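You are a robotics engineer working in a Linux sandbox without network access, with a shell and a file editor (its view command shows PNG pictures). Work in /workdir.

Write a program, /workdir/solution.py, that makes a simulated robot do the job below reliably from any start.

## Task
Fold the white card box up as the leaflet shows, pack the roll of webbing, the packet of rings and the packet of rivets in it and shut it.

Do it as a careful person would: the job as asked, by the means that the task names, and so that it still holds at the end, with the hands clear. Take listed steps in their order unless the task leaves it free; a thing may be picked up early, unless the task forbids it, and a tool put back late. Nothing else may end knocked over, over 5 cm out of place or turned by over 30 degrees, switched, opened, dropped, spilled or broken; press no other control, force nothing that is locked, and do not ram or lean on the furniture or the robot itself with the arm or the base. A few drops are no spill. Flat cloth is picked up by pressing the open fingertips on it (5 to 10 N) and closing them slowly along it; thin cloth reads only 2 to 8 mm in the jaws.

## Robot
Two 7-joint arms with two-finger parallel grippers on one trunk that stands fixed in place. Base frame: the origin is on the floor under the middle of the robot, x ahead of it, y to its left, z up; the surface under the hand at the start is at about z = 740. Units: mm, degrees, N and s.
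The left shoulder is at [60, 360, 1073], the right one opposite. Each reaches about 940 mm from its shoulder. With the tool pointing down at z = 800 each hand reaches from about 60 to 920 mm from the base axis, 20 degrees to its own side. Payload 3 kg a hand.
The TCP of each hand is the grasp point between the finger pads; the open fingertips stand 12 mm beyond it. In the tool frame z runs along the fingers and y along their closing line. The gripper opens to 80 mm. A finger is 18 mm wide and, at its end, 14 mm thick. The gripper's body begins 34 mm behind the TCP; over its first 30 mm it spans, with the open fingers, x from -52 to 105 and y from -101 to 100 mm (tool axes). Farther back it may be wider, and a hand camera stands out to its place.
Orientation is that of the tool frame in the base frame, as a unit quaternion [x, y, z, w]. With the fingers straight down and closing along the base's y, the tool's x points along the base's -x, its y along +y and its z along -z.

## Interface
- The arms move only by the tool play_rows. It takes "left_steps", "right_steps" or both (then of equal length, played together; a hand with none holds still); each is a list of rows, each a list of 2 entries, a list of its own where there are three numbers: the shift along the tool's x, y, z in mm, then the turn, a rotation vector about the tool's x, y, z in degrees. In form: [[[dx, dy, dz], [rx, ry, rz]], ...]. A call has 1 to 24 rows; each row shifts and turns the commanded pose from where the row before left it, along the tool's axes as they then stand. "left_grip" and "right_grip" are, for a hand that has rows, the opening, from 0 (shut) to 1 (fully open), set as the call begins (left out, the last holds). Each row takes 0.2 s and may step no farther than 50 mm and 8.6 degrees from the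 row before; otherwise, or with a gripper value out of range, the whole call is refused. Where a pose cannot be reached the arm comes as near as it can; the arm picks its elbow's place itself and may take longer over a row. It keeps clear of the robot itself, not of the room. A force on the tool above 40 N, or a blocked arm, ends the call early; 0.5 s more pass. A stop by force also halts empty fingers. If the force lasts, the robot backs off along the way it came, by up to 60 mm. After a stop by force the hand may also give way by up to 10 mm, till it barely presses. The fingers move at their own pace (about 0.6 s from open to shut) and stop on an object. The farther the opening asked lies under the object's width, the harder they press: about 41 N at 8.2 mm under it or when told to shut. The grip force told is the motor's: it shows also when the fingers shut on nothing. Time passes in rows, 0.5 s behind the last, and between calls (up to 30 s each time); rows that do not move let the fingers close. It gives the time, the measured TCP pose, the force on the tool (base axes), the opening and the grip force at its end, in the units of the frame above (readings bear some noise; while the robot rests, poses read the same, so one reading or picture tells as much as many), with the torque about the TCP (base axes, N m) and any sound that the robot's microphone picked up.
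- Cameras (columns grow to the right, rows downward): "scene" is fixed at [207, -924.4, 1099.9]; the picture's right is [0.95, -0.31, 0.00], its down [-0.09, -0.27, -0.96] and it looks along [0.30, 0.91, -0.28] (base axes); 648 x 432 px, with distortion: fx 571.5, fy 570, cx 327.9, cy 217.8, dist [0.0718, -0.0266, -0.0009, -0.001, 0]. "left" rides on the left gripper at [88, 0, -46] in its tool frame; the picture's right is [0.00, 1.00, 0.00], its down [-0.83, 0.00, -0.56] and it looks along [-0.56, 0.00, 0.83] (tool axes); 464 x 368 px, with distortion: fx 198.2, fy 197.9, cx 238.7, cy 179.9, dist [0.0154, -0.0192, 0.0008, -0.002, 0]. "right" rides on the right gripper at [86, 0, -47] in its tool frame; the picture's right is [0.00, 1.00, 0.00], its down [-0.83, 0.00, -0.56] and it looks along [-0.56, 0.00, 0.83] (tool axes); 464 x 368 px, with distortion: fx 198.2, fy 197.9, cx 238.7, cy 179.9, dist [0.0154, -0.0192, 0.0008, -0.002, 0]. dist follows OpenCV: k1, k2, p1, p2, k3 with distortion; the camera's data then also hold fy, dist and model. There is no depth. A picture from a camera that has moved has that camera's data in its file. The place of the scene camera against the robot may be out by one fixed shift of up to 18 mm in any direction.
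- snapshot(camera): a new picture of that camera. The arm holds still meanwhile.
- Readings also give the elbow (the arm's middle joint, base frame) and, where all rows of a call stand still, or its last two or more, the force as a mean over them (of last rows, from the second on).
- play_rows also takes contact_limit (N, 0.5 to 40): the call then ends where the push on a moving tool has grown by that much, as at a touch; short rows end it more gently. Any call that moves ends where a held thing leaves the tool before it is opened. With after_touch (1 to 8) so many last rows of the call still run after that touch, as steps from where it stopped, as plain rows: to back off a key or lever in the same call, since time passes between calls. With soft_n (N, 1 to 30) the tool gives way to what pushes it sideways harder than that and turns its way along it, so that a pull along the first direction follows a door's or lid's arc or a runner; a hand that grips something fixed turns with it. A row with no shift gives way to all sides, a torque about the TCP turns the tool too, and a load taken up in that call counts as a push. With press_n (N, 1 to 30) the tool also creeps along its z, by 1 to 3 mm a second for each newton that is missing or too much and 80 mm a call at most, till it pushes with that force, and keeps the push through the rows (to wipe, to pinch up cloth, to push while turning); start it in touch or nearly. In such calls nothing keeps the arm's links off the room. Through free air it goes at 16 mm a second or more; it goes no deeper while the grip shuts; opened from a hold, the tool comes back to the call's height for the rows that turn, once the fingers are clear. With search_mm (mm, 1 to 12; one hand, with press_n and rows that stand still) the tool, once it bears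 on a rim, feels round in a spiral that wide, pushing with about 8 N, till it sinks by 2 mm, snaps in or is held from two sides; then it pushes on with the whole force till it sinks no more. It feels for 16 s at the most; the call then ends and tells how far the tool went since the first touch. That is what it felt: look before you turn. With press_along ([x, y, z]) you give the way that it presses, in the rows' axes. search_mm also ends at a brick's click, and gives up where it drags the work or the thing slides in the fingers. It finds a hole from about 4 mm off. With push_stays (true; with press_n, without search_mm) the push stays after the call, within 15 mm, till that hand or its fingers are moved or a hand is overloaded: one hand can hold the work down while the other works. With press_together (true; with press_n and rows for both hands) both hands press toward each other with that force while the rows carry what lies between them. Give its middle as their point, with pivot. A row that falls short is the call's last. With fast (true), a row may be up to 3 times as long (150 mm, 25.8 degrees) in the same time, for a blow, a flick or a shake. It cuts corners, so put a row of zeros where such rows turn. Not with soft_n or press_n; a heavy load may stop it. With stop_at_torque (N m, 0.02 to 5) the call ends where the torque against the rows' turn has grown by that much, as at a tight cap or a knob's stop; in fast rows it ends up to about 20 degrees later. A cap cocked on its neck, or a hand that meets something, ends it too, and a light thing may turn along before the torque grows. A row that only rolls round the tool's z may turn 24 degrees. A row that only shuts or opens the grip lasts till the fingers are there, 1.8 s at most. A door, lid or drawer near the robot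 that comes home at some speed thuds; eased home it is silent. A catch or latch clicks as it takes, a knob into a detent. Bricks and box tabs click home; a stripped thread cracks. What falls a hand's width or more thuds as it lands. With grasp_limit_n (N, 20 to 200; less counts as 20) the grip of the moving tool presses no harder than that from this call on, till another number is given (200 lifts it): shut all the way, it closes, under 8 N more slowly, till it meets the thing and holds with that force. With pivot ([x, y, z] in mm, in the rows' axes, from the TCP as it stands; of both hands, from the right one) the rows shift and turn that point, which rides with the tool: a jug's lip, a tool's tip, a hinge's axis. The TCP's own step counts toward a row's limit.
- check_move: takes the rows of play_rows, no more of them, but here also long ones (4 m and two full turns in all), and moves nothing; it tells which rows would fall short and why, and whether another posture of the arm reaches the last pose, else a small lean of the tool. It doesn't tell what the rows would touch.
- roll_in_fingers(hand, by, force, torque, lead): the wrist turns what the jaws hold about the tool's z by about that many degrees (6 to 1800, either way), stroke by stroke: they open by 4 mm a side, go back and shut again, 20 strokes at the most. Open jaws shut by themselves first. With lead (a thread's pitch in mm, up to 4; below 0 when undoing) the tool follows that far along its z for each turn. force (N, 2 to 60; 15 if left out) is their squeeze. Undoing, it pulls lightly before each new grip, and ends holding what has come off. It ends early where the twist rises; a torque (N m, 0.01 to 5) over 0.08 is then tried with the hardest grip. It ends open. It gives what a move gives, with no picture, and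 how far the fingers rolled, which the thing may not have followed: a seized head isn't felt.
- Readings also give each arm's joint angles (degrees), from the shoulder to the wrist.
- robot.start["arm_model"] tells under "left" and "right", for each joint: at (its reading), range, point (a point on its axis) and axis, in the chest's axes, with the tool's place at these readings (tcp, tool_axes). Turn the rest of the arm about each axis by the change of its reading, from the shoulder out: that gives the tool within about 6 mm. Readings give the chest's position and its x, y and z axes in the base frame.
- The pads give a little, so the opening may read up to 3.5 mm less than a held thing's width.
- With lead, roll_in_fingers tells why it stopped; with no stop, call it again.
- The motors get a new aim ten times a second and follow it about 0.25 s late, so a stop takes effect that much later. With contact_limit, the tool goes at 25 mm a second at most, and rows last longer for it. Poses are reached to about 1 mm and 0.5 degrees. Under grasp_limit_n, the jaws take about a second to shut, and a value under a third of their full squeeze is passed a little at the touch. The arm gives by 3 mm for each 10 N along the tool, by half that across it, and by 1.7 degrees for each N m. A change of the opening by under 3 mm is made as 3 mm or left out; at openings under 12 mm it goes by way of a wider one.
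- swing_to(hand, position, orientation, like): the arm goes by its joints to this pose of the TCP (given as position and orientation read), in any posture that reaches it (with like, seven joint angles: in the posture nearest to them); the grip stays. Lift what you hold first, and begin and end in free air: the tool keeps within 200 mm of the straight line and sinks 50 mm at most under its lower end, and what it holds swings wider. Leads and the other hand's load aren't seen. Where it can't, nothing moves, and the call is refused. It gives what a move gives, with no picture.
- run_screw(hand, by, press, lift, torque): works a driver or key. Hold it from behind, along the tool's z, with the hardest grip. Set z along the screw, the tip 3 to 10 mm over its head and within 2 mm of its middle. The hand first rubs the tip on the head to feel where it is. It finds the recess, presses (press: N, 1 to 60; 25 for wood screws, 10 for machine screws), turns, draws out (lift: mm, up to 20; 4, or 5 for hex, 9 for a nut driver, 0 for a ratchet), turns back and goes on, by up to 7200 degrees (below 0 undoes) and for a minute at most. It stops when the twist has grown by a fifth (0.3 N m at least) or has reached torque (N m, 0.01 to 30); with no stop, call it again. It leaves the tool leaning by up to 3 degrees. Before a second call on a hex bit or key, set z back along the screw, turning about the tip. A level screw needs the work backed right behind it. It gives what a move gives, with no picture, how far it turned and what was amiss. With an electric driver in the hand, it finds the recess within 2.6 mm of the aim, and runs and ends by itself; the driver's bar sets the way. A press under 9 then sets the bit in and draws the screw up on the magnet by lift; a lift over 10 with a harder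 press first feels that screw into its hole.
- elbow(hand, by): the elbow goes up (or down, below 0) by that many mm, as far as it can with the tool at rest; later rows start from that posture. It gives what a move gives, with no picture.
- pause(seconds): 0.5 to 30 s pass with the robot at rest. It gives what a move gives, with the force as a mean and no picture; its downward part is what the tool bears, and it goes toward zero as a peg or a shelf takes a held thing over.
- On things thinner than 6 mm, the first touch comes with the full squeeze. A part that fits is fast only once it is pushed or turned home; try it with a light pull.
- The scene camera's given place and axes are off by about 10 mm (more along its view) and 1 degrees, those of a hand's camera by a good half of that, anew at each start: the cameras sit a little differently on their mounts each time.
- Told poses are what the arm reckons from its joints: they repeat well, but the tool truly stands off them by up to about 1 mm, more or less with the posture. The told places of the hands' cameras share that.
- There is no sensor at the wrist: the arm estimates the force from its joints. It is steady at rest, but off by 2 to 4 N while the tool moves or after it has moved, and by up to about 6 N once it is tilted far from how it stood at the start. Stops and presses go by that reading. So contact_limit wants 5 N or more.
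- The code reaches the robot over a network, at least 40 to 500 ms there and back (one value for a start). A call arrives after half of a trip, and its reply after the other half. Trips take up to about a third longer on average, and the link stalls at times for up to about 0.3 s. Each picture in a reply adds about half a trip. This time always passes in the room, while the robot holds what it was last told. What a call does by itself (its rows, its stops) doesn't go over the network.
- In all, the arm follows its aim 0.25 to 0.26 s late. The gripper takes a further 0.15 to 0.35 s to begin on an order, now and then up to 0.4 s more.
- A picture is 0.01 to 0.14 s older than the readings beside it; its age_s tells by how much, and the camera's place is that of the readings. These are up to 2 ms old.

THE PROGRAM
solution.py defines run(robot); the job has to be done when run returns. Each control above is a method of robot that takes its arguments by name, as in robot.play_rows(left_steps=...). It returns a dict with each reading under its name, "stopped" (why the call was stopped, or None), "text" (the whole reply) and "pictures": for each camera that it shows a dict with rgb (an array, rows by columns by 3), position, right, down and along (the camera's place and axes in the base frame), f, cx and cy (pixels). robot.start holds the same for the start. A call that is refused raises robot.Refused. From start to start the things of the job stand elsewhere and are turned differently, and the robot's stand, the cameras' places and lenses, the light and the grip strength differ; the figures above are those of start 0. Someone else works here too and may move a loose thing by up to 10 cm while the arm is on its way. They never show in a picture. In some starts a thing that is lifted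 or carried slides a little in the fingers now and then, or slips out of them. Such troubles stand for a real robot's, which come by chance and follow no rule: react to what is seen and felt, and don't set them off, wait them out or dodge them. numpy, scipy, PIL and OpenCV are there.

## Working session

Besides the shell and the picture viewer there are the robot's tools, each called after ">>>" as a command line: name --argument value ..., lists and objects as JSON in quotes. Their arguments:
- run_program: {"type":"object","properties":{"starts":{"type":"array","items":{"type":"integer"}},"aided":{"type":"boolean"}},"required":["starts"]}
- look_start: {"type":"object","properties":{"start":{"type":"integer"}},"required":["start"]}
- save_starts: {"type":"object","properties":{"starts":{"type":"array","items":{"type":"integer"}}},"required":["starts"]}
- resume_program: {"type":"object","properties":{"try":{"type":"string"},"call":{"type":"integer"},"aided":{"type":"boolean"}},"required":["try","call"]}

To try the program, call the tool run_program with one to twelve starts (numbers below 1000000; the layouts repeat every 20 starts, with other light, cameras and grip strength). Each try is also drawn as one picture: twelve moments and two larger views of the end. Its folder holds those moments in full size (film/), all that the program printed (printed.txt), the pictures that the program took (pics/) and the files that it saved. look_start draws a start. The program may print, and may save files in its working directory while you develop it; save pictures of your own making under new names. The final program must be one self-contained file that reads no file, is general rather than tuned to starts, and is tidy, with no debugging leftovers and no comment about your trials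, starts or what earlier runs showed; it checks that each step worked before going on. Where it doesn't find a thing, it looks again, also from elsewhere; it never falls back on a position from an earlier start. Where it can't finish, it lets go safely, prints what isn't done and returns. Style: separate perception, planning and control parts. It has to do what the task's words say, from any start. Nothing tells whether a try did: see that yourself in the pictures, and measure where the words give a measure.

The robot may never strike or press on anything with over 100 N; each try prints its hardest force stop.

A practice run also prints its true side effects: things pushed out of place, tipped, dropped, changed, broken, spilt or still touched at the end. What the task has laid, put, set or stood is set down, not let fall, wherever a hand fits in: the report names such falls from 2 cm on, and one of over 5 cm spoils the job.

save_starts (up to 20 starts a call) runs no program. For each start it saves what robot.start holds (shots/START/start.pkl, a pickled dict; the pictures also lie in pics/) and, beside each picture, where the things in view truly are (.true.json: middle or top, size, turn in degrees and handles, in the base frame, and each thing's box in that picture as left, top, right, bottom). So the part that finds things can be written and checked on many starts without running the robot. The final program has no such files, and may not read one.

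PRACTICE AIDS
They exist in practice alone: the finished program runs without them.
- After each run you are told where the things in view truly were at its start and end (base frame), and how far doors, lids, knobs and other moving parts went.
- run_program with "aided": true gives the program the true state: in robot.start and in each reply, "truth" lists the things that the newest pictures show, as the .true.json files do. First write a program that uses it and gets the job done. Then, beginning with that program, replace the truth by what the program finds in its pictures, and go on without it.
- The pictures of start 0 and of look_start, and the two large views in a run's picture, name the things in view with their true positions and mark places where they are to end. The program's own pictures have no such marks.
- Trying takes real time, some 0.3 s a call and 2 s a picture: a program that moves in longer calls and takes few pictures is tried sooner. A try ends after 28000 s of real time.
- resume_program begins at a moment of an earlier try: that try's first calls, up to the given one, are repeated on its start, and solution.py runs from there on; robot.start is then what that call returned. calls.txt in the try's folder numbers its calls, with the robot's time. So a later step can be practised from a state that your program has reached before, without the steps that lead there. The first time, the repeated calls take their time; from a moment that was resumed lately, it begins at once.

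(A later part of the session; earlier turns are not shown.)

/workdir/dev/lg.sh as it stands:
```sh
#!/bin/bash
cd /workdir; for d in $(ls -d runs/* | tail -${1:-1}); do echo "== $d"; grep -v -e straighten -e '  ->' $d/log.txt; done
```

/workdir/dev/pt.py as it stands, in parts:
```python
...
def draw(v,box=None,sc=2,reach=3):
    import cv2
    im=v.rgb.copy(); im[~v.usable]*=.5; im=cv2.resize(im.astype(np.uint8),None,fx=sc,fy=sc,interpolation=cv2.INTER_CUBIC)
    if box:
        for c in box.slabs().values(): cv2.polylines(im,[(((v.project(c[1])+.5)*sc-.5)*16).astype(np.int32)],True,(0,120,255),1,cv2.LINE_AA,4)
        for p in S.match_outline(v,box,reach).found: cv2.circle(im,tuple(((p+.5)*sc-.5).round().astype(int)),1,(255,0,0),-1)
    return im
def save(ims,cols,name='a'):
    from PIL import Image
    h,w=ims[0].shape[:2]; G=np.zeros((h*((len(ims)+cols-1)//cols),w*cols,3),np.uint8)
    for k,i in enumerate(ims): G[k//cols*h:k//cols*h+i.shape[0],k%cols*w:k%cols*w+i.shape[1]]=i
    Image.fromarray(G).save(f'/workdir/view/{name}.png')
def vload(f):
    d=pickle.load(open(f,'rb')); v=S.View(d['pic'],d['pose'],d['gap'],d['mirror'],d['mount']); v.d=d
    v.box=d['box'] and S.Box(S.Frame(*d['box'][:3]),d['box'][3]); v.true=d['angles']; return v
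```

>>> run_program --starts '[5,13,19,6]' --aided true

```text
start 5: the program ran to its end; ended at 464 s after 216 calls; force stops 4, the hardest at 47 N; side effects: none; picture: runs/081_start5/film.png
truly, at the start (base frame, mm): white card box middle [440.0, -10.0, 741.0], turned 12.0 degrees; roll of webbing middle [361.0, -285.0, 750.0], turned 133.0 degrees; white card box inside top [440.0, -9.0, 743.0], turned 12.0 degrees; packet of rings middle [471.0, -335.0, 750.0], turned -102.0 degrees; packet of rivets middle [576.0, 431.0, 750.0], turned 141.0 degrees; white card box right back ear middle [531.0, 124.0, 741.0], turned to 0.0 degrees (shut 90.0, open 0.0); leaflet middle [742.0, 150.0, 873.0], turned -101.0 degrees; white card box inner wall middle [476.0, -176.0, 741.0], turned to -0.0 degrees (shut 90.0, open 0.0); white card box right lid wing middle [497.0, 230.0, 741.0], turned to 0.0 degrees (shut 90.0, open 0.0); white card box back wall middle [416.0, 99.0, 741.0], turned to -0.0 degrees (shut 90.0, open 0.0); white card box right side middle [555.0, 15.0, 741.0], turned to 0.0 degrees (shut 90.0, open 0.0); white card box wall top middle [470.0, -148.0, 741.0], turned to -0.0 degrees (shut 90.0, open 0.0); white card box lid middle [393.0, 204.0, 741.0], turned to 0.0 degrees (shut 90.0, open 0.0); white card box right front ear middle [579.0, -95.0, 741.0], turned to -0.0 degrees (shut 90.0, open 0.0); white card box front wall middle [464.0, -120.0, 741.0], turned to -0.0 degrees (shut 90.0, open 0.0); stapler arm middle [850.0, -381.0, 781.0], turned to -0.0 degrees (shut 0.0, open 9.0)
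truly, at the end (base frame, mm): white card box middle [361.0, -105.0, 742.0], turned -6.0 degrees; roll of webbing middle [402.0, -433.0, 750.0], turned 133.0 degrees; white card box inside top [361.0, -104.0, 743.0], turned -6.0 degrees; packet of rings middle [500.0, -362.0, 750.0], turned -102.0 degrees; packet of rivets middle [576.0, 431.0, 750.0], turned 141.0 degrees; white card box inner wall middle [342.0, -274.0, 742.0], turned to 0.3 degrees (shut 90.0, open 0.0); white card box right front ear middle [415.0, -198.0, 769.0], turned to 84.3 degrees (shut 90.0, open 0.0); white card box wall top middle [345.0, -246.0, 742.0], turned to 0.1 degrees (shut 90.0, open 0.0); white card box lid flap middle [396.0, 214.0, 742.0], turned to 0.0 degrees (shut 90.0, open 0.0); white card box front wall middle [348.0, -217.0, 742.0], turned to -0.3 degrees (shut 90.0, open 0.0); white card box left front ear middle [284.0, -184.0, 773.0], turned to 83.5 degrees (shut 90.0, open 0.0); white card box right side middle [453.0, -116.0, 767.0], turned to 87.1 degrees (shut 90.0, open 0.0); white card box lid middle [385.0, 113.0, 742.0], turned to -0.0 degrees (shut 90.0, open 0.0); white card box right lid wing middle [491.0, 104.0, 742.0], turned to 0.1 degrees (shut 90.0, open 0.0); white card box left lid wing middle [279.0, 128.0, 742.0], turned to 0.2 degrees (shut 90.0, open 0.0); suitcase wheel middle [450.0, -645.0, 746.0], turned -90.0 degrees
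truly, parts that move: white card box right back ear turns from 90 (shut) to 0 (open) degrees: 0 at the start, -54.3 to 161.3 on the way, 83.8 at the end; white card box inner wall turns from 90 (shut) to 0 (open) degrees: -0 at the start, -0 to 0.8 on the way, 0.3 at the end; white card box right lid wing turns from 90 (shut) to 0 (open) degrees: 0 at the start, 0 to 0.1 on the way, 0.1 at the end; white card box back wall turns from 90 (shut) to 0 (open) degrees: -0 at the start, -0.1 to 0.4 on the way, 0.1 at the end; white card box right side turns from 90 (shut) to 0 (open) degrees: 0 at the start, 0 to 153.4 on the way, 87.1 at the end; white card box wall top turns from 90 (shut) to 0 (open) degrees: -0 at the start, -0.6 to 0.3 on the way, 0.1 at the end; white card box lid turns from 90 (shut) to 0 (open) degrees: 0 at the start, -0.2 to 0.2 on the way, -0 at the end; white card box right front ear turns from 90 (shut) to 0 (open) degrees: -0 at the start, -47.3 to 162.1 on the way, 84.3 at the end
[152] STOP ['fold_ears', 'succeeds', 'sweep_ears'] stopped in row 4 (left hand): the force on the tool passed its limit at 40 N (the readings are from after the stop); the commanded pose is n
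turning the ears in: stopped in row 4 (left hand): the force on the tool passed its limit at 40 N (the readings are from after the stop); the commanded pose is now the measured one
[170] STOP ['fold_ears', 'succeeds', 'sweep_ears'] stopped in row 4 (left hand): the force on the tool passed its limit at 40 N (the readings are from after the stop); the commanded pose is n
turning the ears in: stopped in row 4 (left hand): the force on the tool passed its limit at 40 N (the readings are from after the stop); the commanded pose is now the measured one
[187] STOP ['fold_ears', 'succeeds', 'sweep_ears'] stopped in row 4 (left hand): the force on the tool passed its limit at 47 N (the readings are from after the stop); the commanded pose is n
turning the ears in: stopped in row 4 (left hand): the force on the tool passed its limit at 47 N (the readings are from after the stop); the commanded pose is now the measured one
[204] STOP ['fold_ears', 'succeeds', 'sweep_ears'] stopped in row 4 (left hand): the force on the tool passed its limit at 40 N (the readings are from after the stop); the commanded pose is n
turning the ears in: stopped in row 4 (left hand): the force on the tool passed its limit at 40 N (the readings are from after the stop); the commanded pose is now the measured one
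END turning the back ears in GiveUp no success in turning the ears in

start 13: the program ran to its end; ended at 992 s after 443 calls; force stops 1, the hardest at 40 N; side effects: none; picture: runs/081_start13/film.png
truly, at the start (base frame, mm): white card box middle [481.0, -237.0, 741.0], turned 11.0 degrees; roll of webbing middle [401.0, -491.0, 750.0], turned 87.0 degrees; white card box inside top [481.0, -235.0, 743.0], turned 11.0 degrees; packet of rings middle [605.0, -533.0, 750.0], turned 63.0 degrees; packet of rivets middle [580.0, 285.0, 750.0], turned 132.0 degrees; white card box left front ear middle [386.0, -368.0, 741.0], turned to -0.0 degrees (shut 90.0, open 0.0); white card box right lid wing middle [545.0, 2.0, 741.0], turned to 0.0 degrees (shut 90.0, open 0.0); leaflet middle [800.0, -132.0, 873.0], turned -91.0 degrees; white card box left side middle [366.0, -258.0, 741.0], turned to 0.0 degrees (shut 90.0, open 0.0); white card box wall top middle [507.0, -375.0, 741.0], turned to -0.0 degrees (shut 90.0, open 0.0); white card box front wall middle [501.0, -347.0, 741.0], turned to -0.0 degrees (shut 90.0, open 0.0); white card box right back ear middle [576.0, -105.0, 741.0], turned to 0.0 degrees (shut 90.0, open 0.0); white card box inner wall middle [512.0, -403.0, 741.0], turned to -0.0 degrees (shut 90.0, open 0.0); white card box lid middle [441.0, -21.0, 741.0], turned to 0.0 degrees (shut 90.0, open 0.0); white card box lid flap middle [422.0, 80.0, 741.0], turned to 0.0 degrees (shut 90.0, open 0.0); white card box back wall middle [460.0, -126.0, 741.0], turned to -0.0 degrees (shut 90.0, open 0.0)
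truly, at the end (base frame, mm): white card box middle [409.0, -112.0, 741.0], turned -10.0 degrees; white card box inside top [409.0, -111.0, 743.0], turned -10.0 degrees; packet of rings middle [418.0, -61.0, 753.0], turned -10.0 degrees; packet of rivets middle [443.0, -142.0, 753.0], turned 168.0 degrees; white card box wall top middle [394.0, -195.0, 793.0], turned to 86.2 degrees (shut 90.0, open 0.0); white card box front wall middle [393.0, -198.0, 767.0], turned to 89.4 degrees (shut 90.0, open 0.0); white card box inner wall middle [394.0, -191.0, 768.0], turned to 93.0 degrees (shut 90.0, open 0.0); white card box lid flap middle [395.0, -186.0, 769.0], turned to 86.6 degrees (shut 90.0, open 0.0); white card box lid middle [410.0, -105.0, 791.0], turned to 93.2 degrees (shut 90.0, open 0.0); white card box right lid wing middle [494.0, -124.0, 772.0], turned to 94.1 degrees (shut 90.0, open 0.0); white card box right side middle [499.0, -129.0, 767.0], turned to 89.5 degrees (shut 90.0, open 0.0); white card box left lid wing middle [323.0, -93.0, 772.0], turned to 88.0 degrees (shut 90.0, open 0.0); white card box left side middle [319.0, -96.0, 767.0], turned to 89.6 degrees (shut 90.0, open 0.0); white card box right back ear middle [486.0, -42.0, 767.0], turned to 89.4 degrees (shut 90.0, open 0.0); white card box back wall middle [425.0, -26.0, 767.0], turned to 87.6 degrees (shut 90.0, open 0.0); white card box left back ear middle [362.0, -19.0, 767.0], turned to 89.4 degrees (shut 90.0, open 0.0)
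truly, parts that move: white card box left front ear turns from 90 (shut) to 0 (open) degrees: -0 at the start, -46.5 to 162.6 on the way, 89.6 at the end; white card box right lid wing turns from 90 (shut) to 0 (open) degrees: 0 at the start, 0 to 168.2 on the way, 94.1 at the end; white card box left side turns from 90 (shut) to 0 (open) degrees: 0 at the start, 0 to 153.5 on the way, 89.6 at the end; white card box wall top turns from 90 (shut) to 0 (open) degrees: -0 at the start, -0.6 to 88.4 on the way, 86.2 at the end; white card box front wall turns from 90 (shut) to 0 (open) degrees: -0 at the start, -0.3 to 90.5 on the way, 89.4 at the end; white card box right back ear turns from 90 (shut) to 0 (open) degrees: 0 at the start, -54.3 to 159.2 on the way, 89.4 at the end; white card box inner wall turns from 90 (shut) to 0 (open) degrees: -0 at the start, -0 to 135.9 on the way, 93 at the end; white card box lid turns from 90 (shut) to 0 (open) degrees: 0 at the start, -0.1 to 93.2 on the way, 93.2 at the end
[150] STOP ['succeeds', 'roll_front', 'work'] stopped in row 3 (left hand): the force on the tool passed its limit at 40 N (the readings are from after the stop); the commanded pose is n
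[241] STOP ['act', 'stroke', 'work'] stopped in row 24 (left hand): the arm was blocked (hand on something outside); the commanded pose is now the measured one
packing the packet of rings: the box seems to have moved
DONE

start 19: the program ran to its end; ended at 782 s after 338 calls; force stops 0; side effects: none; picture: runs/081_start19/film.png
truly, at the start (base frame, mm): white card box middle [678.0, -32.0, 741.0], turned 24.0 degrees; roll of webbing middle [613.0, -278.0, 750.0], turned 178.0 degrees; white card box inside top [677.0, -30.0, 743.0], turned 24.0 degrees; packet of rings middle [663.0, -436.0, 750.0], turned -146.0 degrees; packet of rivets middle [634.0, 392.0, 750.0], turned -47.0 degrees; white card box left lid wing middle [490.0, 128.0, 741.0], turned to 0.0 degrees (shut 90.0, open 0.0); white card box lid middle [589.0, 169.0, 741.0], turned to -0.0 degrees (shut 90.0, open 0.0); white card box left back ear middle [526.0, 23.0, 741.0], turned to 0.0 degrees (shut 90.0, open 0.0); white card box back wall middle [632.0, 71.0, 741.0], turned to -0.0 degrees (shut 90.0, open 0.0); white card box lid flap middle [548.0, 262.0, 741.0], turned to -0.0 degrees (shut 90.0, open 0.0); white card box left front ear middle [616.0, -182.0, 741.0], turned to -0.0 degrees (shut 90.0, open 0.0); white card box right lid wing middle [685.0, 215.0, 741.0], turned to 0.0 degrees (shut 90.0, open 0.0); white card box left side middle [571.0, -79.0, 741.0], turned to 0.0 degrees (shut 90.0, open 0.0); white card box right back ear middle [740.0, 118.0, 741.0], turned to 0.0 degrees (shut 90.0, open 0.0); white card box inner wall middle [746.0, -187.0, 741.0], turned to -0.0 degrees (shut 90.0, open 0.0); white card box wall top middle [735.0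, -161.0, 741.0], turned to -0.0 degrees (shut 90.0, open 0.0)
truly, at the end (base frame, mm): white card box middle [586.0, -106.0, 742.0], turned -12.0 degrees; roll of webbing middle [540.0, -457.0, 750.0], turned 178.0 degrees; white card box inside top [586.0, -104.0, 743.0], turned -12.0 degrees; packet of rings middle [693.0, -480.0, 750.0], turned -146.0 degrees; packet of rivets middle [634.0, 392.0, 750.0], turned -47.0 degrees; white card box wall top middle [562.0, -222.0, 785.0], turned to 40.2 degrees (shut 90.0, open 0.0); white card box inner wall middle [567.0, -198.0, 794.0], turned to 74.4 degrees (shut 90.0, open 0.0); white card box front wall middle [565.0, -207.0, 762.0], turned to 51.4 degrees (shut 90.0, open 0.0); white card box left front ear middle [508.0, -177.0, 767.0], turned to 87.1 degrees (shut 90.0, open 0.0); white card box right front ear middle [630.0, -202.0, 768.0], turned to 86.6 degrees (shut 90.0, open 0.0); white card box lid flap middle [650.0, 209.0, 742.0], turned to 0.1 degrees (shut 90.0, open 0.0); white card box left lid wing middle [526.0, 133.0, 742.0], turned to 0.0 degrees (shut 90.0, open 0.0); white card box left side middle [496.0, -88.0, 767.0], turned to 89.8 degrees (shut 90.0, open 0.0); white card box right side middle [676.0, -125.0, 767.0], turned to 89.0 degrees (shut 90.0, open 0.0); white card box lid middle [630.0, 109.0, 741.0], turned to 0.0 degrees (shut 90.0, open 0.0); white card box right lid wing middle [717.0, 94.0, 761.0], turned to 86.3 degrees (shut 90.0, open 0.0)
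truly, parts that move: white card box left lid wing turns from 90 (shut) to 0 (open) degrees: 0 at the start, 0 to 0.2 on the way, 0 at the end; white card box lid turns from 90 (shut) to 0 (open) degrees: -0 at the start, -0.1 to 0.2 on the way, 0 at the end; white card box left back ear turns from 90 (shut) to 0 (open) degrees: 0 at the start, -50.1 to 162 on the way, 83.9 at the end; white card box back wall turns from 90 (shut) to 0 (open) degrees: -0 at the start, -0.1 to 1.8 on the way, -0 at the end; white card box lid flap turns from 90 (shut) to 0 (open) degrees: -0 at the start, -0 to 0.1 on the way, 0.1 at the end; white card box left front ear turns from 90 (shut) to 0 (open) degrees: -0 at the start, -46 to 161.7 on the way, 87.1 at the end; white card box right lid wing turns from 90 (shut) to 0 (open) degrees: 0 at the start, 0 to 164.1 on the way, 86.3 at the end; white card box left side turns from 90 (shut) to 0 (open) degrees: 0 at the start, 0 to 152.2 on the way, 89.8 at the end
[196] STOP ['succeeds', 'park', 'transfer'] stopped in row 5 (right hand): the held thing left the tool; the commanded pose is now the measured one
moving the packet of rings aside: stopped in row 5 (right hand): the held thing left the tool; the commanded pose is now the measured one
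[272] STOP ['bite', 'take_stand', 'travel'] left hand out of reach, approached as far as the arm can: row 14 (row 14: the arm would meet the other arm; short by 8.0 mm and 3.0 degrees)
folding the near wing: left hand out of reach, approached as far as the arm can: row 14 (row 14: the arm would meet the other arm; short by 8.0 mm and 3.0 degrees)
END folding the near wing GiveUp no success in folding the near wing

start 6: the program ran to its end; ended at 588 s after 257 calls; force stops 0; side effects: none; picture: runs/081_start6/film.png
truly, at the start (base frame, mm): white card box middle [396.0, -14.0, 741.0], turned -25.0 degrees; roll of webbing middle [352.0, -341.0, 750.0], turned -60.0 degrees; white card box inside top [396.0, -12.0, 743.0], turned -25.0 degrees; packet of rings middle [508.0, -335.0, 750.0], turned -51.0 degrees; packet of rivets middle [310.0, 304.0, 750.0], turned -151.0 degrees; leaflet middle [738.0, 109.0, 873.0], turned -86.0 degrees; white card box right lid wing middle [587.0, 142.0, 741.0], turned to 0.0 degrees (shut 90.0, open 0.0); white card box lid middle [489.0, 184.0, 741.0], turned to 0.0 degrees (shut 90.0, open 0.0); white card box right back ear middle [549.0, 37.0, 741.0], turned to 0.0 degrees (shut 90.0, open 0.0); white card box lid flap middle [533.0, 277.0, 741.0], turned to 0.0 degrees (shut 90.0, open 0.0); white card box back wall middle [444.0, 88.0, 741.0], turned to -0.0 degrees (shut 90.0, open 0.0); white card box left lid wing middle [394.0, 233.0, 741.0], turned to 0.0 degrees (shut 90.0, open 0.0); white card box right side middle [501.0, -64.0, 741.0], turned to 0.0 degrees (shut 90.0, open 0.0); white card box right front ear middle [453.0, -165.0, 741.0], turned to -0.0 degrees (shut 90.0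, open 0.0); white card box left back ear middle [338.0, 137.0, 741.0], turned to 0.0 degrees (shut 90.0, open 0.0); white card box inner wall middle [323.0, -167.0, 741.0], turned to -0.0 degrees (shut 90.0, open 0.0)
truly, at the end (base frame, mm): white card box middle [350.0, -102.0, 742.0], turned -11.0 degrees; roll of webbing middle [388.0, -376.0, 750.0], turned -60.0 degrees; white card box inside top [350.0, -101.0, 743.0], turned -11.0 degrees; packet of rings middle [507.0, -376.0, 750.0], turned -51.0 degrees; packet of rivets middle [310.0, 304.0, 750.0], turned -151.0 degrees; white card box inner wall middle [318.0, -266.0, 753.0], turned to 21.9 degrees (shut 90.0, open 0.0); white card box right front ear middle [395.0, -199.0, 768.0], turned to 83.9 degrees (shut 90.0, open 0.0); white card box lid flap middle [410.0, 214.0, 742.0], turned to 0.0 degrees (shut 90.0, open 0.0); white card box wall top middle [323.0, -241.0, 742.0], turned to 2.9 degrees (shut 90.0, open 0.0); white card box front wall middle [329.0, -213.0, 742.0], turned to 0.4 degrees (shut 90.0, open 0.0); white card box left front ear middle [272.0, -175.0, 767.0], turned to 84.1 degrees (shut 90.0, open 0.0); white card box right side middle [440.0, -120.0, 767.0], turned to 89.0 degrees (shut 90.0, open 0.0); white card box lid middle [391.0, 113.0, 741.0], turned to 0.0 degrees (shut 90.0, open 0.0); white card box left lid wing middle [287.0, 136.0, 742.0], turned to 0.1 degrees (shut 90.0, open 0.0); white card box right lid wing middle [497.0, 96.0, 742.0], turned to 0.2 degrees (shut 90.0, open 0.0); suitcase wheel middle [450.0, -645.0, 746.0], turned -90.0 degrees
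truly, parts that move: white card box right lid wing turns from 90 (shut) to 0 (open) degrees: 0 at the start, 0 to 0.2 on the way, 0.2 at the end; white card box lid turns from 90 (shut) to 0 (open) degrees: 0 at the start, -0.1 to 0.2 on the way, 0 at the end; white card box right back ear turns from 90 (shut) to 0 (open) degrees: 0 at the start, -53.4 to 161.2 on the way, 84.3 at the end; white card box lid flap turns from 90 (shut) to 0 (open) degrees: 0 at the start, 0 to 0 on the way, 0 at the end; white card box back wall turns from 90 (shut) to 0 (open) degrees: -0 at the start, -0.1 to 0.2 on the way, -0 at the end; white card box left lid wing turns from 90 (shut) to 0 (open) degrees: 0 at the start, 0 to 0.1 on the way, 0.1 at the end; white card box right side turns from 90 (shut) to 0 (open) degrees: 0 at the start, 0 to 153.1 on the way, 89 at the end; white card box right front ear turns from 90 (shut) to 0 (open) degrees: -0 at the start, -46.5 to 160.3 on the way, 83.9 at the end
 row 1 (row 1: joint 4 at its end (1 is at the shoulder); short by 10.0 mm and 0.0
[199] STOP ['rest', 'lift_off', 'work'] right hand out of reach, approached as far as the arm can: row 1 (row 1: joint 4 at its end (1 is at the shoulder); short by 8.0 mm and 0.0 
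[200] STOP ['rest', 'lift_off', 'work'] right hand out of reach, approached as far as the arm can: row 1 (row 1: joint 4 at its end (1 is at the shoulder); short by 6.0 mm and 0.0 
locking the front wall: right hand out of reach, approached as far as the arm can: row 1 (row 1: joint 4 at its end (1 is at the shoulder); short by 6.0 mm and 0.0 degrees)
[201] STOP ['rest', 'lift_off', 'work'] right hand out of reach, approached as far as the arm can: row 1 (row 1: joint 4 at its end (1 is at the shoulder); short by 8.0 mm and 0.0 
[202] STOP ['rest', 'lift_off', 'work'] right hand out of reach, approached as far as the arm can: row 1 (row 1: joint 4 at its end (1 is at the shoulder); short by 5.0 mm and 1.0 
[203] STOP ['rest', 'lift_off', 'work'] right hand out of reach, approached as far as the arm can: row 1 (row 1: joint 4 at its end (1 is at the shoulder); short by 4.0 mm and 0.0 
locking the front wall: right hand out of reach, approached as far as the arm can: row 1 (row 1: joint 4 at its end (1 is at the shoulder); short by 4.0 mm and 0.0 degrees)
[217] STOP ['roll_front', 'take_stand', 'travel'] right hand out of reach, approached as far as the arm can: row 5 (row 5: joint 4 at its end (1 is at the shoulder); short by 20.0 mm and 1.0
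locking the front wall: right hand out of reach, approached as far as the arm can: row 5 (row 5: joint 4 at its end (1 is at the shoulder); short by 20.0 mm and 1.0 degrees)
[232] STOP ['roll_front', 'take_stand', 'travel'] right hand out of reach, approached as far as the arm can: row 5 (row 5: joint 4 at its end (1 is at the shoulder); short by 20.0 mm and 1.0
locking the front wall: right hand out of reach, approached as far as the arm can: row 5 (row 5: joint 4 at its end (1 is at the shoulder); short by 20.0 mm and 1.0 degrees)
[247] STOP ['roll_front', 'take_stand', 'travel'] right hand out of reach, approached as far as the arm can: row 5 (row 5: joint 4 at its end (1 is at the shoulder); short by 20.0 mm and 1.0
locking the front wall: right hand out of reach, approached as far as the arm can: row 5 (row 5: joint 4 at its end (1 is at the shoulder); short by 20.0 mm and 1.0 degrees)
END locking the front wall GiveUp no success in locking the front wall
```

```bash
cd /workdir; bash dev/lg.sh 4 | sed 's/np.float64//g' | grep -v -e approach -e 'latch 1[0-5]' | cut -c1-190
```

```text
== runs/081_start13
[0] == finding the box
[20] found [ 481.  -235.5   10.3] Frame(x=410, y=-105.0, yaw=-10.0, z=0.0) mirror 1
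[20] == drawing the box within reach
[20] first place Frame(x=(457.6058808921617), y=(-107.60966306657009), yaw=(10.349875100688184), z=(0.0))
[27] == folding the near side
[32] elbow left [  15.   37.   30.  106.   -6.   52. -124.] [287.0, 258.0, 1283.8]
[33]    => [   4.   41.   42.  105.  -17.   53. -117.] [309.9, 285.8, 1269.1] [ 0.7  0.  -0.5]
[40] bite near side dz 0.06 z 0.9 then 0.5 resisted 2.8
[41]    left 3.3
[46]   peek peak ns=153 nfe=-46 nbe=-53 box 464 -109 11 l lag[ 4.8 -1.1  7.5] F[ 5.8 -0.4 15. ] r lag[-2.3 -0.6  7. ] F[-10.4  -3.   28.6]
[56] inspect t=137 box 463.1 -108.6 11.3 err 0.1 0.4 -0.7 | est ns=91 nfe=-24 nbe=-31 | true ns=92 nbe=-30 nfe=-24
[56] == folding the far side
[74] bite far side dz 0.18 z 0.3 then 2.5 resisted 3.9
[75]    left 5.2
[80]   peek peak fs=153 ffe=-47 ns=90 fbe=-51 box 407 -106 -10 l lag[-1.9 -1.9  7.5] F[-3.1  3.1 20.3] r lag[3.2 0.  8. ] F[ 7.  -4.7 21. ]
[89] inspect t=232 box 406.6 -104.5 -10.5 err -0.4 0.5 -0.5 | est fs=91 ffe=-31 fbe=-36 | true fs=92 fbe=-30 ffe=-25
[89] == turning the front ears in
[109] inspect t=288 box 406.5 -103.5 -10.4 err 0.5 0.5 -0.4 | est ns=89 nfe=85 fs=89 ffe=82 | true fs=89 ffe=84 nfe=87
[109] == turning the back ears in
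[129] inspect t=341 box 405.9 -103.9 -10.4 err -0.1 1.1 -0.4 | est ns=87 nbe=85 fs=87 fbe=84 | true fbe=83 nbe=84 ns=87
[129] == locking the front wall
[139] bite inner wall dz 0.09 z 0.9 then 0.9 resisted 4.0
[140]    left 3.1
[147] rolled         fw 88.3 r 11.3 iw 106.9 tab 47.1 35.6 s 87 86 tilt 0 gap 56.2 g 0.1 clicks 0 l lag[3.2 1.  7.5] F[ 2.2  6.  19. ] r lag[0.5 0.9 2.8] F[-0.1 -1.6  6.8]
[162] latch 9.6      fw 90.5 r 54.2 iw 122.4 tab 8.8 3.5 s 90 90 tilt 0 gap 10.8 g 15.9 clicks 0 l lag[ 2.5 -0.   7.6] F[ 1.7  2.4 18.5] r lag[ 1.4 -2.1  8.8] F[ 3.2 -8.5 26. ]
[182] inspect t=437 box 407.8 -104.0 -10.0 err 1.8 1.0 -0.0 | est fw=89 r=79 iw=100 | true r=87 fs=90 ffe=90 iw=92 fw=89 nfe=90 ns=90
[182] == folding the far wing
[192] bite far wing dz 0.12 z 0.9 then 1.4 resisted 4.3
[193]    left 5.6
[198]   peek peak fwg=162 box 402 -104 -11 l lag[-1.  -1.3  7.4] F[-2.9  0.3 22.2] r lag[ 0.5 -0.   2.6] F[ 3.6 -2.7  4.9]
[206] inspect t=493 box 402.4 -102.0 -10.9 err 0.4 2.0 0.1 | est fwg=85 | true fwg=85
[216]   peek peak fwg=168 box 402 -104 -11 l lag[ 1.1 -0.9  7.4] F[ 0.1  1.3 20.5] r lag[1.3 0.2 1.1] F[ 3.9 -2.8  3.7]
[223] inspect t=528 box 401.7 -101.6 -11.0 err 0.7 1.4 0.0 | est fwg=94 | true fwg=94
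[223] == folding the near wing
[227] elbow right [  24.   34.   22.  107.    1.   51. -127.] [267.0, -235.1, 1291.9]
[228]    => [   9.   39.   38.  106.  -13.   52. -118.] [298.1, -269.9, 1277.1] [ 0.7  0.2 -0.2]
[237] bite near wing dz 0.07 z 0.0 then 0.6 resisted 3.9
[238]    left 3.8
[244]   peek peak nwg=119 iw=93 box 404 -106 -16 l lag[-3.1 -0.4  1.3] F[-7.4  3.9  4. ] r lag[4.2 0.7 7.3] F[ 8.2 -0.7 16.2]
[257] inspect t=599 box 404.2 -104.2 -16.1 err 1.2 2.8 -0.1 | est nwg=62 | true nwg=63
[261] elbow right [  22.   35.   22.  106.    1.   50. -124.] [273.8, -241.9, 1288.9]
[262]    => [   7.   40.   38.  106.  -13.   51. -115.] [303.2, -278.1, 1275.1] [ 0.6 -0.1 -0.5]
[269]   peek peak nwg=165 r=86 box 403 -106 -16 l lag[-0.7 -0.6  1.7] F[-2.1  0.5  3.8] r lag[3.9 1.4 7.4] F[ 1.8 -2.2 16.9]
[278] inspect t=642 box 404.2 -104.5 -16.2 err 1.2 1.5 -0.2 | est nwg=87 | true nwg=88
[278] == folding the flap
[295] bite flap dz 0.24 z 0.3 then 0.6 resisted 3.2
[296]    left 4.7
[301]   peek peak fp=144 box 409 -110 -10 l lag[-0.  -0.1  1.7] F[2.7 3.1 2.1] r lag[ 1.9 -0.7  7.5] F[ 0.1 -5.6 17.9]
[309] inspect t=709 box 410.4 -107.8 -10.2 err 1.4 2.2 -0.2 | est fp=75 | true fp=75
[309] == packing the roll of webbing
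[316] picked roll of webbing 51.7 52 Frame(x=(401.5803455814108), y=(-491.3559641404744), yaw=(1.0449303593108752), z=0.0) 0.4
[325] rides 0.08 3354
[327] == packing the packet of rings
[338] picked packet of rings 45.2 46 Frame(x=(604.9616450084295), y=(-532.9092312774127), yaw=(62.51436986177086), z=0.0) 0.4
[350] inspect t=780 box 409.5 -109.3 -10.2 err 0.5 0.7 -0.2 | est  | true 
[350]     goods rivets [ 99.8 421.3] -39 h20 m1.1 ebbing [-39.7  -7.7] 7 h20 m0.3  rings [ 267.2 -383.4] 73 h20 m0.8
[356] picked packet of rings 45.2 46 Frame(x=(605.714695445423), y=(-533.059501361815), yaw=(62.146808987082295), z=0.0) 0.4
[363] == packing the packet of rivets
[375] picked packet of rivets 39.2 40 Frame(x=(581.6002098458882), y=(287.7195989735495), yaw=(131.84029170040824), z=0.0) 0.7
[383] == checking the packing
[387] == shutting the lid
[397]   peek top fp=76 fw=90 l=15 fs=89 ns=89 fbe=86 nbe=86 box 409 -109 -10 r lag[ 1.8 -0.5  7.1] F[ 2.4 -1.5 26.5]
[407] inspect t=902 box 409.7 -109.2 -10.3 err 0.7 -0.2 -0.3 | est bw=18 l=3 | true fbe=83 bw=18 nbe=84 l=3
[407]     goods ebbing [-39.6  -8.4] 10 h20 m0.5  rings [-1.1 51.9] 1 h20 m0.6 rivets [ 39.1 -23.3] -1 h20 m0.5
[415]   peek raised l=50 fp=74 bw=90 fbe=90 nbe=90 box 409 -110 -10 r lag[ 1.3 -1.1  6.7] F[ 1.5 -5.9 25.6]
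[418]   peek 72 l=72 fp=65 box 409 -112 -10 l lag[ 0.1  0.2 -0.8] F[ 2.2 -0.1  2.7] r lag[ 0.5 -0.4 -0.1] F[ 1.5 -1.5  0.6]
[420]   peek pushed l=73 fp=109 bw=89 box 409 -112 -10 l lag[-0.3  0.3 -0.7] F[2.3 1.  2. ] r lag[ 0.1 -0.7  0.4] F[ 2.7 -2.6  1. ]
[422]   peek tucked l=80 fp=115 bw=88 box 409 -112 -10 l lag[-0.   1.   0.2] F[2.4 2.7 4.2] r lag[-0.5 -1.4  0.2] F[ 2.3 -4.   0.5]
[429]   peek down l=93 fw=90 fp=87 bw=90 fs=90 ns=90 box 409 -112 -10 l lag[0.1 0.6 1.5] F[1.  1.5 6. ] r lag[-0.2 -0.   0.4] F[ 3.2 -0.5  0.5]
[438] fit_shut 0.816793893129771
[441] fit_shut 0.7582417582417582
[442]   peek lid seen fbe=89 bw=88 fw=89 nbe=89 box 409 -112 -10
== runs/081_start19
[0] == finding the box
[20] found [676.8 -31.2  23.9] Frame(x=590, y=-105.0, yaw=-10.0, z=0.0) mirror 1
[20] == drawing the box within reach
[20] first place Frame(x=(676.8454055964731), y=(-31.22116325677468), yaw=(23.876196352624333), z=(0.0))
[27] picked roll of webbing 51.6 52 Frame(x=(612.2181553258471), y=(-277.19466156186655), yaw=(2.2700267236281513), z=0.0) 0.4
[34] rides 0.47 8408
[36] == folding the near side
[40] elbow left [   3.   61.   37.   66.  -21.   72. -121.] [365.0, 294.0, 1168.8]
[41]    => [  -3.   66.   49.   65.  -32.   75. -116.] [372.9, 313.0, 1152.0] [0.2 1.  0.1]
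[49] bite near side dz 0.28 z 0.3 then 0.4 resisted 2.7
[50]    left 2.4
[55]   peek peak ns=150 nfe=-39 nbe=-39 box 686 -28 27 l lag[4.  1.7 7.2] F[ 2.9  1.1 10.8] r lag[ 0.8 -0.5  8.2] F[-9.4 -3.7 18. ]
[63] inspect t=143 box 683.4 -27.4 26.6 err -1.6 1.6 -0.4 | est ns=91 nfe=-34 nbe=-36 | true ns=91 nbe=-27 nfe=-24
[63] == folding the far side
[81] bite far side dz 0.38 z 0.9 then 2.2 resisted 4.5
[82]    left 5.1
[87]   peek peak fs=149 ffe=-36 ns=90 fbe=-36 box 587 -107 -12 l lag[ 0.1 -1.9  7.2] F[-2.5 -0.7 13. ] r lag[ 4.5  0.3 10. ] F[ 6.  -3.5 21.6]
[96] inspect t=240 box 586.1 -104.8 -11.8 err -0.9 2.2 0.2 | est fs=91 ffe=-25 fbe=-28 | true fs=91 fbe=-28 ffe=-25
[96] == turning the front ears in
[115] inspect t=292 box 585.3 -104.6 -11.7 err -1.7 1.4 0.3 | est ns=89 nfe=84 fs=88 ffe=82 | true fs=88 ffe=84 nfe=85
[115] == turning the back ears in
[134] inspect t=343 box 584.6 -105.4 -11.8 err -1.4 1.6 0.2 | est ns=88 nbe=85 fs=86 fbe=83 | true fs=86 fbe=83 nbe=84
[134] == locking the front wall
[144] bite inner wall dz 0.20 z 0.9 then 0.1 resisted 3.5
[145]    left 3.4
[152] rolled         fw 82.4 r 22.2 iw 97.4 tab 44.2 38.9 s 87 86 tilt 0 gap 55.5 g 0.2 clicks 0 l lag[2.2 1.2 7.1] F[ 0.   4.1 12.8] r lag[0.9 0.1 2.7] F[-1.3 -0.3  6.3]
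[189] inspect t=475 box 585.1 -105.2 -11.8 err -0.9 1.8 0.2 | est fw=90 r=79 iw=100 | true r=70 fs=89 ffe=90 iw=109 fw=90 nfe=90
[189] == folding the far wing
[195] picked packet of rings 45.3 46 Frame(x=(661.5652441409251), y=(-434.88619399182096), yaw=(33.83461515376299), z=0.0) 0.5
[221] picked packet of rings 45.2 46 Frame(x=(661.8606541344125), y=(-445.4740694454884), yaw=(34.317249790383514), z=0.0) 0.5
[245] bite far wing dz 0.13 z 0.5 then 2.5 resisted 4.5
[246]    left 5.9
[251]   peek peak fwg=164 ns=90 ffe=87 box 582 -224 -12 l lag[-0.7 -2.2  7.2] F[-5.7 -0.9 15.5] r lag[ 1.6 -1.   1.5] F[ 3.4 -1.8  5.6]
[259] inspect t=605 box 580.5 -221.8 -11.5 err -1.5 1.2 0.5 | est fwg=86 | true fwg=86 iw=74
[259] == folding the near wing
[268] elbow right [  16.   66.   35.   54.  -21.   78. -128.] [351.9, -229.2, 1140.2]
[269]    => [  10.   72.   50.   53.  -36.   82. -123.] [361.0, -243.9, 1122.9] [ 0.2 -0.9 -0.6]
[279] inspect t=650 box 589.6 -105.7 -10.1 err 0.6 0.3 -0.1 | est nwg=37 | true r=40 fw=52 nfe=87
[283] elbow right [  10.   72.   50.   53.  -36.   82. -123.] [361.1, -245.0, 1123.1]
[284]    => [   9.   72.   52.   53.  -37.   82. -123.] [362.1, -245.9, 1122.0] [ 0.8 -1.5 -0.6]
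[291]   peek peak  box 589 -106 -11 l lag[-0.6  0.6  0.2] F[-1.1 -0.4  1.9] r lag[ 4.5 -1.   7.4] F[ 1.2  1.8 14.8]
[298] inspect t=692 box 589.1 -106.2 -10.5 err 0.1 -0.2 0.5 | est nwg=36 | true 
[302] elbow right [   9.   71.   51.   54.  -36.   81. -123.] [363.0, -248.9, 1124.1]
[303]    => [   5.   78.   66.   52.  -51.   86. -119.] [368.9, -259.0, 1103.1] [ 1.  -1.7 -0.3]
[310]   peek peak  box 587 -106 -12 l lag[ 0.1 -0.1  0.2] F[-0.8  0.1  1.1] r lag[ 4.6 -1.9  7.4] F[ 1.5  1.3 15.4]
[318] inspect t=738 box 586.6 -105.7 -11.5 err 0.6 0.3 0.5 | est nwg=36 | true 
[322] elbow right [  18.   64.   29.   54.  -15.   77. -129.] [348.1, -224.0, 1146.2]
[323]    => [  12.   69.   44.   54.  -29.   79. -124.] [357.9, -240.9, 1132.0] [ 0.4 -0.1 -0.5]
[330]   peek peak  box 586 -106 -12 l lag[0.4 0.3 0.1] F[-1.9 -0.2  1.8] r lag[3.2 0.9 7.5] F[-0.3  1.1 13.8]
[337] inspect t=779 box 586.2 -106.3 -11.4 err 0.2 -0.3 0.6 | est nwg=37 | true 
== runs/081_start5
[0] == finding the box
[20] found [439.9  -9.7  12.5] Frame(x=360, y=-105.0, yaw=-5.0, z=0.0) mirror 1
[20] == drawing the box within reach
[20] first place Frame(x=(439.9099628379308), y=(-9.70701571663836), yaw=(12.511501971100182), z=(0.0))
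[27] picked roll of webbing 53.1 52 Frame(x=(361.7250759935984), y=(-282.52783408997567), yaw=(-0.2793215091124452), z=0.0) 0.4
[34] rides 0.47 8073
[47] picked packet of rings 45.3 46 Frame(x=(470.4572521881901), y=(-333.516857892217), yaw=(77.91486191033988), z=0.0) 0.4
[53] == folding the near side
[62] elbow left [  15.   23.   21.  124.    5.   45. -136.] [239.9, 280.9, 1334.1]
[63]    => [  -8.   30.   44.  124.  -12.   46. -124.] [274.0, 331.9, 1318.1] [0.3 0.4 0.6]
[70] bite near side dz 0.33 z 0.9 then 0.8 resisted 4.3
[71]    left 3.9
[76]   peek peak ns=153 nfe=-46 nbe=-53 box 443 -10 13 l lag[ 4.5 -0.3  7.6] F[ 7.6 -0.3 13.8] r lag[-2.9  0.2  7.3] F[-14.4  -2.6  22.7]
[85] inspect t=168 box 443.0 -8.1 13.7 err 1.0 1.9 -0.3 | est ns=91 nfe=-24 nbe=-30 | true ns=92
[85] == folding the far side
[103] bite far side dz 0.47 z 0.9 then 2.4 resisted 4.5
[104]    left 5.4
[109]   peek peak fs=153 ffe=-47 ns=90 nbe=-30 fbe=-52 nfe=-25 box 357 -106 -5 l lag[-1.9 -1.8  7.4] F[-3.8 -1.1 20.8] r lag[3.2 0.2 8.1] F[ 6.1 -3.8 18.7]
[119] inspect t=263 box 358.1 -104.1 -5.0 err 0.1 1.9 -0.0 | est fs=91 ffe=-25 fbe=-33 | true fs=92 fbe=-30 ffe=-25
[119] == turning the front ears in
[141] inspect t=323 box 357.8 -103.0 -5.0 err 0.8 2.0 -0.0 | est ns=89 nfe=83 fs=89 ffe=84 | true fs=89 ffe=84 nfe=84
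[141] == turning the back ears in
[164] inspect t=374 box 359.0 -103.6 -5.5 err 1.0 1.4 0.5 | est ns=81 nbe=-24 fs=87 fbe=85 | true fs=87 fbe=84 ns=81 nbe=-24
[181] inspect t=404 box 359.1 -103.1 -5.9 err 1.1 1.9 0.1 | est ns=79 nbe=-24 fs=87 fbe=85 | true ns=79
[198] inspect t=432 box 360.3 -103.5 -5.9 err 0.3 1.5 0.1 | est ns=79 nbe=-24 fs=87 fbe=85 | true 
[215] inspect t=461 box 361.9 -103.9 -6.1 err 0.9 1.1 -0.1 | est ns=78 nbe=-23 fs=87 fbe=85 | true 
== runs/081_start6
[0] == finding the box
[20] found [396.1 -13.5 -25.3] Frame(x=355, y=-105.0, yaw=-10.0, z=0.0) mirror 1
[20] == drawing the box within reach
[20] first place Frame(x=(396.12334829187), y=(-13.529590702881073), yaw=(-25.29701916248319), z=(0.0))
[27] picked roll of webbing 51.5 52 Frame(x=(353.04917736592284), y=(-340.66087077348817), yaw=(1.8191250674823953), z=0.0) 0.8
[34] rides 0.36 8752
[42] picked packet of rings 45.2 46 Frame(x=(509.1416398449407), y=(-335.7502942714201), yaw=(128.2924938136285), z=0.0) 0.3
[48] == folding the near side
[57] elbow right [ -90.  -22.  128.  136.   45.   48. -151.] [125.1, -194.2, 1347.1]
[58]    => [ -80.  -29.  118.  134.   53.   53. -156.] [100.0, -163.1, 1331.0] [0.6 0.  0. ]
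[69] inspect t=119 box 396.2 -13.0 -25.3 err 1.2 1.0 -0.3 | est ns=-1 nfe=1 nbe=1 | true 
[73] elbow right [  -4.   17.   40.  138.    5.   36. -123.] [218.1, -318.9, 1356.0]
[74]    => [ -24.   26.   58.  138.  -14.   37. -110.] [249.9, -366.9, 1339.0] [ 0.2 -0.2 -0.3]
[81] bite near side dz -0.42 z 0.9 then 0.7 resisted 4.9
[82]    left 4.2
[87]   peek peak nbe=-48 ns=154 nfe=-54 box 399 -15 -26 l lag[-1.8  0.6  6.9] F[-8.9  5.7 20.8] r lag[ 4.6 -0.2  7.1] F[ 6.9  0.4 18.8]
[97] inspect t=203 box 399.6 -14.4 -26.4 err 1.6 0.6 -0.4 | est ns=92 nfe=-30 nbe=-27 | true ns=92 nbe=-26 nfe=-31
[97] == folding the far side
[116] bite far side dz -0.15 z 0.9 then 1.4 resisted 3.9
[117]    left 4.8
[122]   peek peak fs=153 ffe=-46 ns=90 fbe=-51 box 351 -107 -11 l lag[-1.8 -1.3  6.7] F[-3.1  2.7 18.8] r lag[ 3.1 -0.2  7.6] F[ 6.9 -5.  21.1]
[131] inspect t=305 box 350.9 -106.7 -10.8 err -0.1 0.3 0.2 | est fs=91 ffe=-24 fbe=-30 | true fs=92 fbe=-29 ffe=-25
[131] == turning the front ears in
[159] inspect t=372 box 351.0 -106.4 -10.8 err 0.0 -0.4 0.2 | est ns=89 nfe=83 fs=88 ffe=83 | true fs=88 ffe=84 nfe=84
[159] == turning the back ears in
[179] inspect t=431 box 350.4 -106.7 -10.9 err 0.4 -0.7 0.1 | est ns=89 nbe=84 fs=88 fbe=85 | true fbe=84 nbe=84
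[179] == locking the front wall
[192] bite inner wall dz 0.15 z 0.3 then 0.7 resisted 4.1
[193]    left 3.8
[210] inspect t=488 box 350.6 -104.3 -10.9 err 0.6 -0.3 0.1 | est fw=0 r=3 iw=24 | true r=3 iw=22
[225] inspect t=520 box 350.3 -103.7 -10.9 err 0.3 -0.7 0.1 | est fw=-0 r=4 iw=24 | true 
[240] inspect t=551 box 350.0 -103.1 -10.8 err 0.0 -0.1 0.2 | est fw=0 r=4 iw=24 | true 
[255] inspect t=583 box 349.9 -102.3 -10.9 err -0.1 -0.3 0.1 | est fw=0 r=4 iw=24 | true 
```

```bash
cd /workdir && sed 's/np.float64//g' runs/081_start19/log.txt | grep -e latch -e straighten -e '  ->' -e elbow | cut -c1-210; echo; sed 's/np.float64//g' runs/081_start13/log.txt | grep -e latch -e approach | cut -c1-210; head -5 runs/081_start6/printed.txt | cut -c1-200; cd dev; python3 - <<'E'
from pt import *
import glob
v=vload(sorted(glob.glob('/workdir/runs/081_start19/v27[6-9].pkl'))[-1]); w=vload(sorted(glob.glob('/workdir/runs/081_start13/v34[0-3].pkl'))[0])
save([draw(v,v.box),draw(w,w.box)],2)
E
```

```text
[40] elbow left [   3.   61.   37.   66.  -21.   72. -121.] [365.0, 294.0, 1168.8]
[91] straighten right [-61.  -9.  62. 143.  12.  42.  -9.]
[92]    -> [ -6.  -4.   6. 143.   1.  41.  -0.]
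[167] latch 12.9     fw 90.5 r 59.3 iw 120.1 tab 6.6 2.9 s 89 89 tilt 0 gap 9.0 g 16.4 clicks 0 l lag[ 1.8 -0.2  7.3] F[-0.4  0.8  9.9] r lag[ 3.4 -3.2 11.4] F[-1.2 -8.5 29.1]
[169] latch 12.9     fw 90.5 r 60.5 iw 119.0 tab 6.6 2.8 s 89 89 tilt 0 gap 9.0 g 16.4 clicks 0 l lag[ 1.8 -0.1  7.3] F[-0.5  1.  10.2] r lag[ 3.4 -3.1 11.3] F[-1.6 -8.2 27.9]
[172] latch 14.0     fw 90.5 r 61.2 iw 118.4 tab 6.5 2.7 s 89 89 tilt 0 gap 9.0 g 16.7 clicks 0 l lag[1.8 0.  7.3] F[-0.5  1.3 10.1] r lag[ 3.6 -2.8 12.3] F[-0.1 -7.1 30.6]
[176] latch 15.2     fw 90.4 r 63.0 iw 116.7 tab 6.5 2.5 s 89 89 tilt 0 gap 9.1 g 16.4 clicks 0 l lag[1.8 0.2 7.3] F[-0.6  1.7 10.3] r lag[ 3.8 -2.5 13.3] F[-0.9 -7.4 32.1]
[179] latch 15.8     fw 90.1 r 68.5 iw 111.5 tab 6.5 2.0 s 89 89 tilt 0 gap 9.2 g 15.9 clicks 0 l lag[1.7 0.3 7.2] F[-0.6  2.  10.1] r lag[ 3.9 -2.5 13.2] F[-2.2 -6.3 34.2]
[181] latch 15.8     fw 89.8 r 74.0 iw 106.2 tab 6.5 1.4 s 89 89 tilt 0 gap 9.2 g 17.0 clicks 0 l lag[1.7 0.4 7.2] F[-1.   2.4 10.5] r lag[ 3.9 -2.5 12.7] F[-1.6 -6.  31.7]
[254] straighten right [-51.  -7.  52. 143.   8.  42.  -6.]
[255]    -> [ -2.  -4.   2. 144.   0.  41.  -0.]
[268] elbow right [  16.   66.   35.   54.  -21.   78. -128.] [351.9, -229.2, 1140.2]
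[283] elbow right [  10.   72.   50.   53.  -36.   82. -123.] [361.1, -245.0, 1123.1]
[302] elbow right [   9.   71.   51.   54.  -36.   81. -123.] [363.0, -248.9, 1124.1]
[313] straighten right [-104.   18.  103.  142.  -26.   45.   19.]
[314]    -> [ -1.  -4.   1. 144.   0.  41.   0.]
[322] elbow right [  18.   64.   29.   54.  -15.   77. -129.] [348.1, -224.0, 1146.2]

[23] approach 1.0 [1.2 0.4 0. ] -0.1
[31] approach 0.81 [ 4.  -1.2  0. ] -0.0
[58] approach 0.92 [ 0.6 -0.1  0. ] -0.1
[66] approach 0.69 [0.6 2.3 0. ] -0.1
[92] approach 0.81 [ 0.8 -0.2  0. ] -0.3
[111] approach 0.93 [ 0.9 -0.5  0. ] -0.1
[132] approach 0.72 [ 2.  -1.1  0. ] -0.2
[162] latch 9.6      fw 90.5 r 54.2 iw 122.4 tab 8.8 3.5 s 90 90 tilt 0 gap 10.8 g 15.9 clicks 0 l lag[ 2.5 -0.   7.6] F[ 1.7  2.4 18.5] r lag[ 1.4 -2.1  8.8] F[ 3.2 -8.5 26. ]
[165] latch 10.7     fw 90.5 r 65.9 iw 112.8 tab 7.6 2.2 s 90 90 tilt 0 gap 10.1 g 9.4 clicks 0 l lag[2.5 0.1 7.6] F[ 1.6  2.7 18.5] r lag[ 1.4 -2.4  8.6] F[ 3.1 -9.8 27.8]
[170] latch 14.0     fw 89.5 r 88.1 iw 92.4 tab 6.5 -0.3 s 90 90 tilt 0 gap 9.8 g 7.4 clicks 2 l lag[2.4 0.1 7.6] F[ 2.   2.5 18.2] r lag[ 1.8 -2.3  9.7] F[ 3.1 -7.7 30.1]
[185] approach 0.9 [-2.5  2.3  0. ] -0.6
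[208] approach 0.87 [-0.5  1.   0. ] -0.2
[226] approach 0.89 [-0.8 -0.7  0. ] -0.1
[260] approach 0.91 [-0.6 -1.5  0. ] -0.1
[281] approach 0.78 [-0.9 -2.9  0. ] -0.2
[287] approach 0.63 [-0.3 -1.8  0. ] -0.1
[319] approach 0.72 [-0.9 -0.7  0. ] 0.1
[341] approach 0.32 [-1.4 -1.3  0. ] -0.2
[378] approach 0.45 [1.1 1.3 0. ] 1.1
[390] approach 0.8 [-0.   1.9  0. ] -0.2
[61] STOP ['bite', 'take_stand', 'travel'] left hand out of reach, approached as far as the arm can: row 14 (row 14: the arm would meet the other arm; short by 13.0 mm and 4.0 degrees
folding the near side: left hand out of reach, approached as far as the arm can: row 14 (row 14: the arm would meet the other arm; short by 13.0 mm and 4.0 degrees)
[145] STOP ['succeeds', 'sweep_ears', 'work'] right hand out of reach, approached as far as the arm can: row 14 (row 14: joint 4 at its end (1 is at the shoulder); short by 4.0 mm and 0.
[150] STOP ['rest', 'lift_off', 'work'] right hand out of reach, approached as far as the arm can: row 1 (row 1: joint 4 at its end (1 is at the shoulder); short by 7.0 mm and 0.0 
[151] STOP ['rest', 'lift_off', 'work'] right hand out of reach, approached as far as the arm can: row 1 (row 1: joint 4 at its end (1 is at the shoulder); short by 8.0 mm and 0.0 
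```

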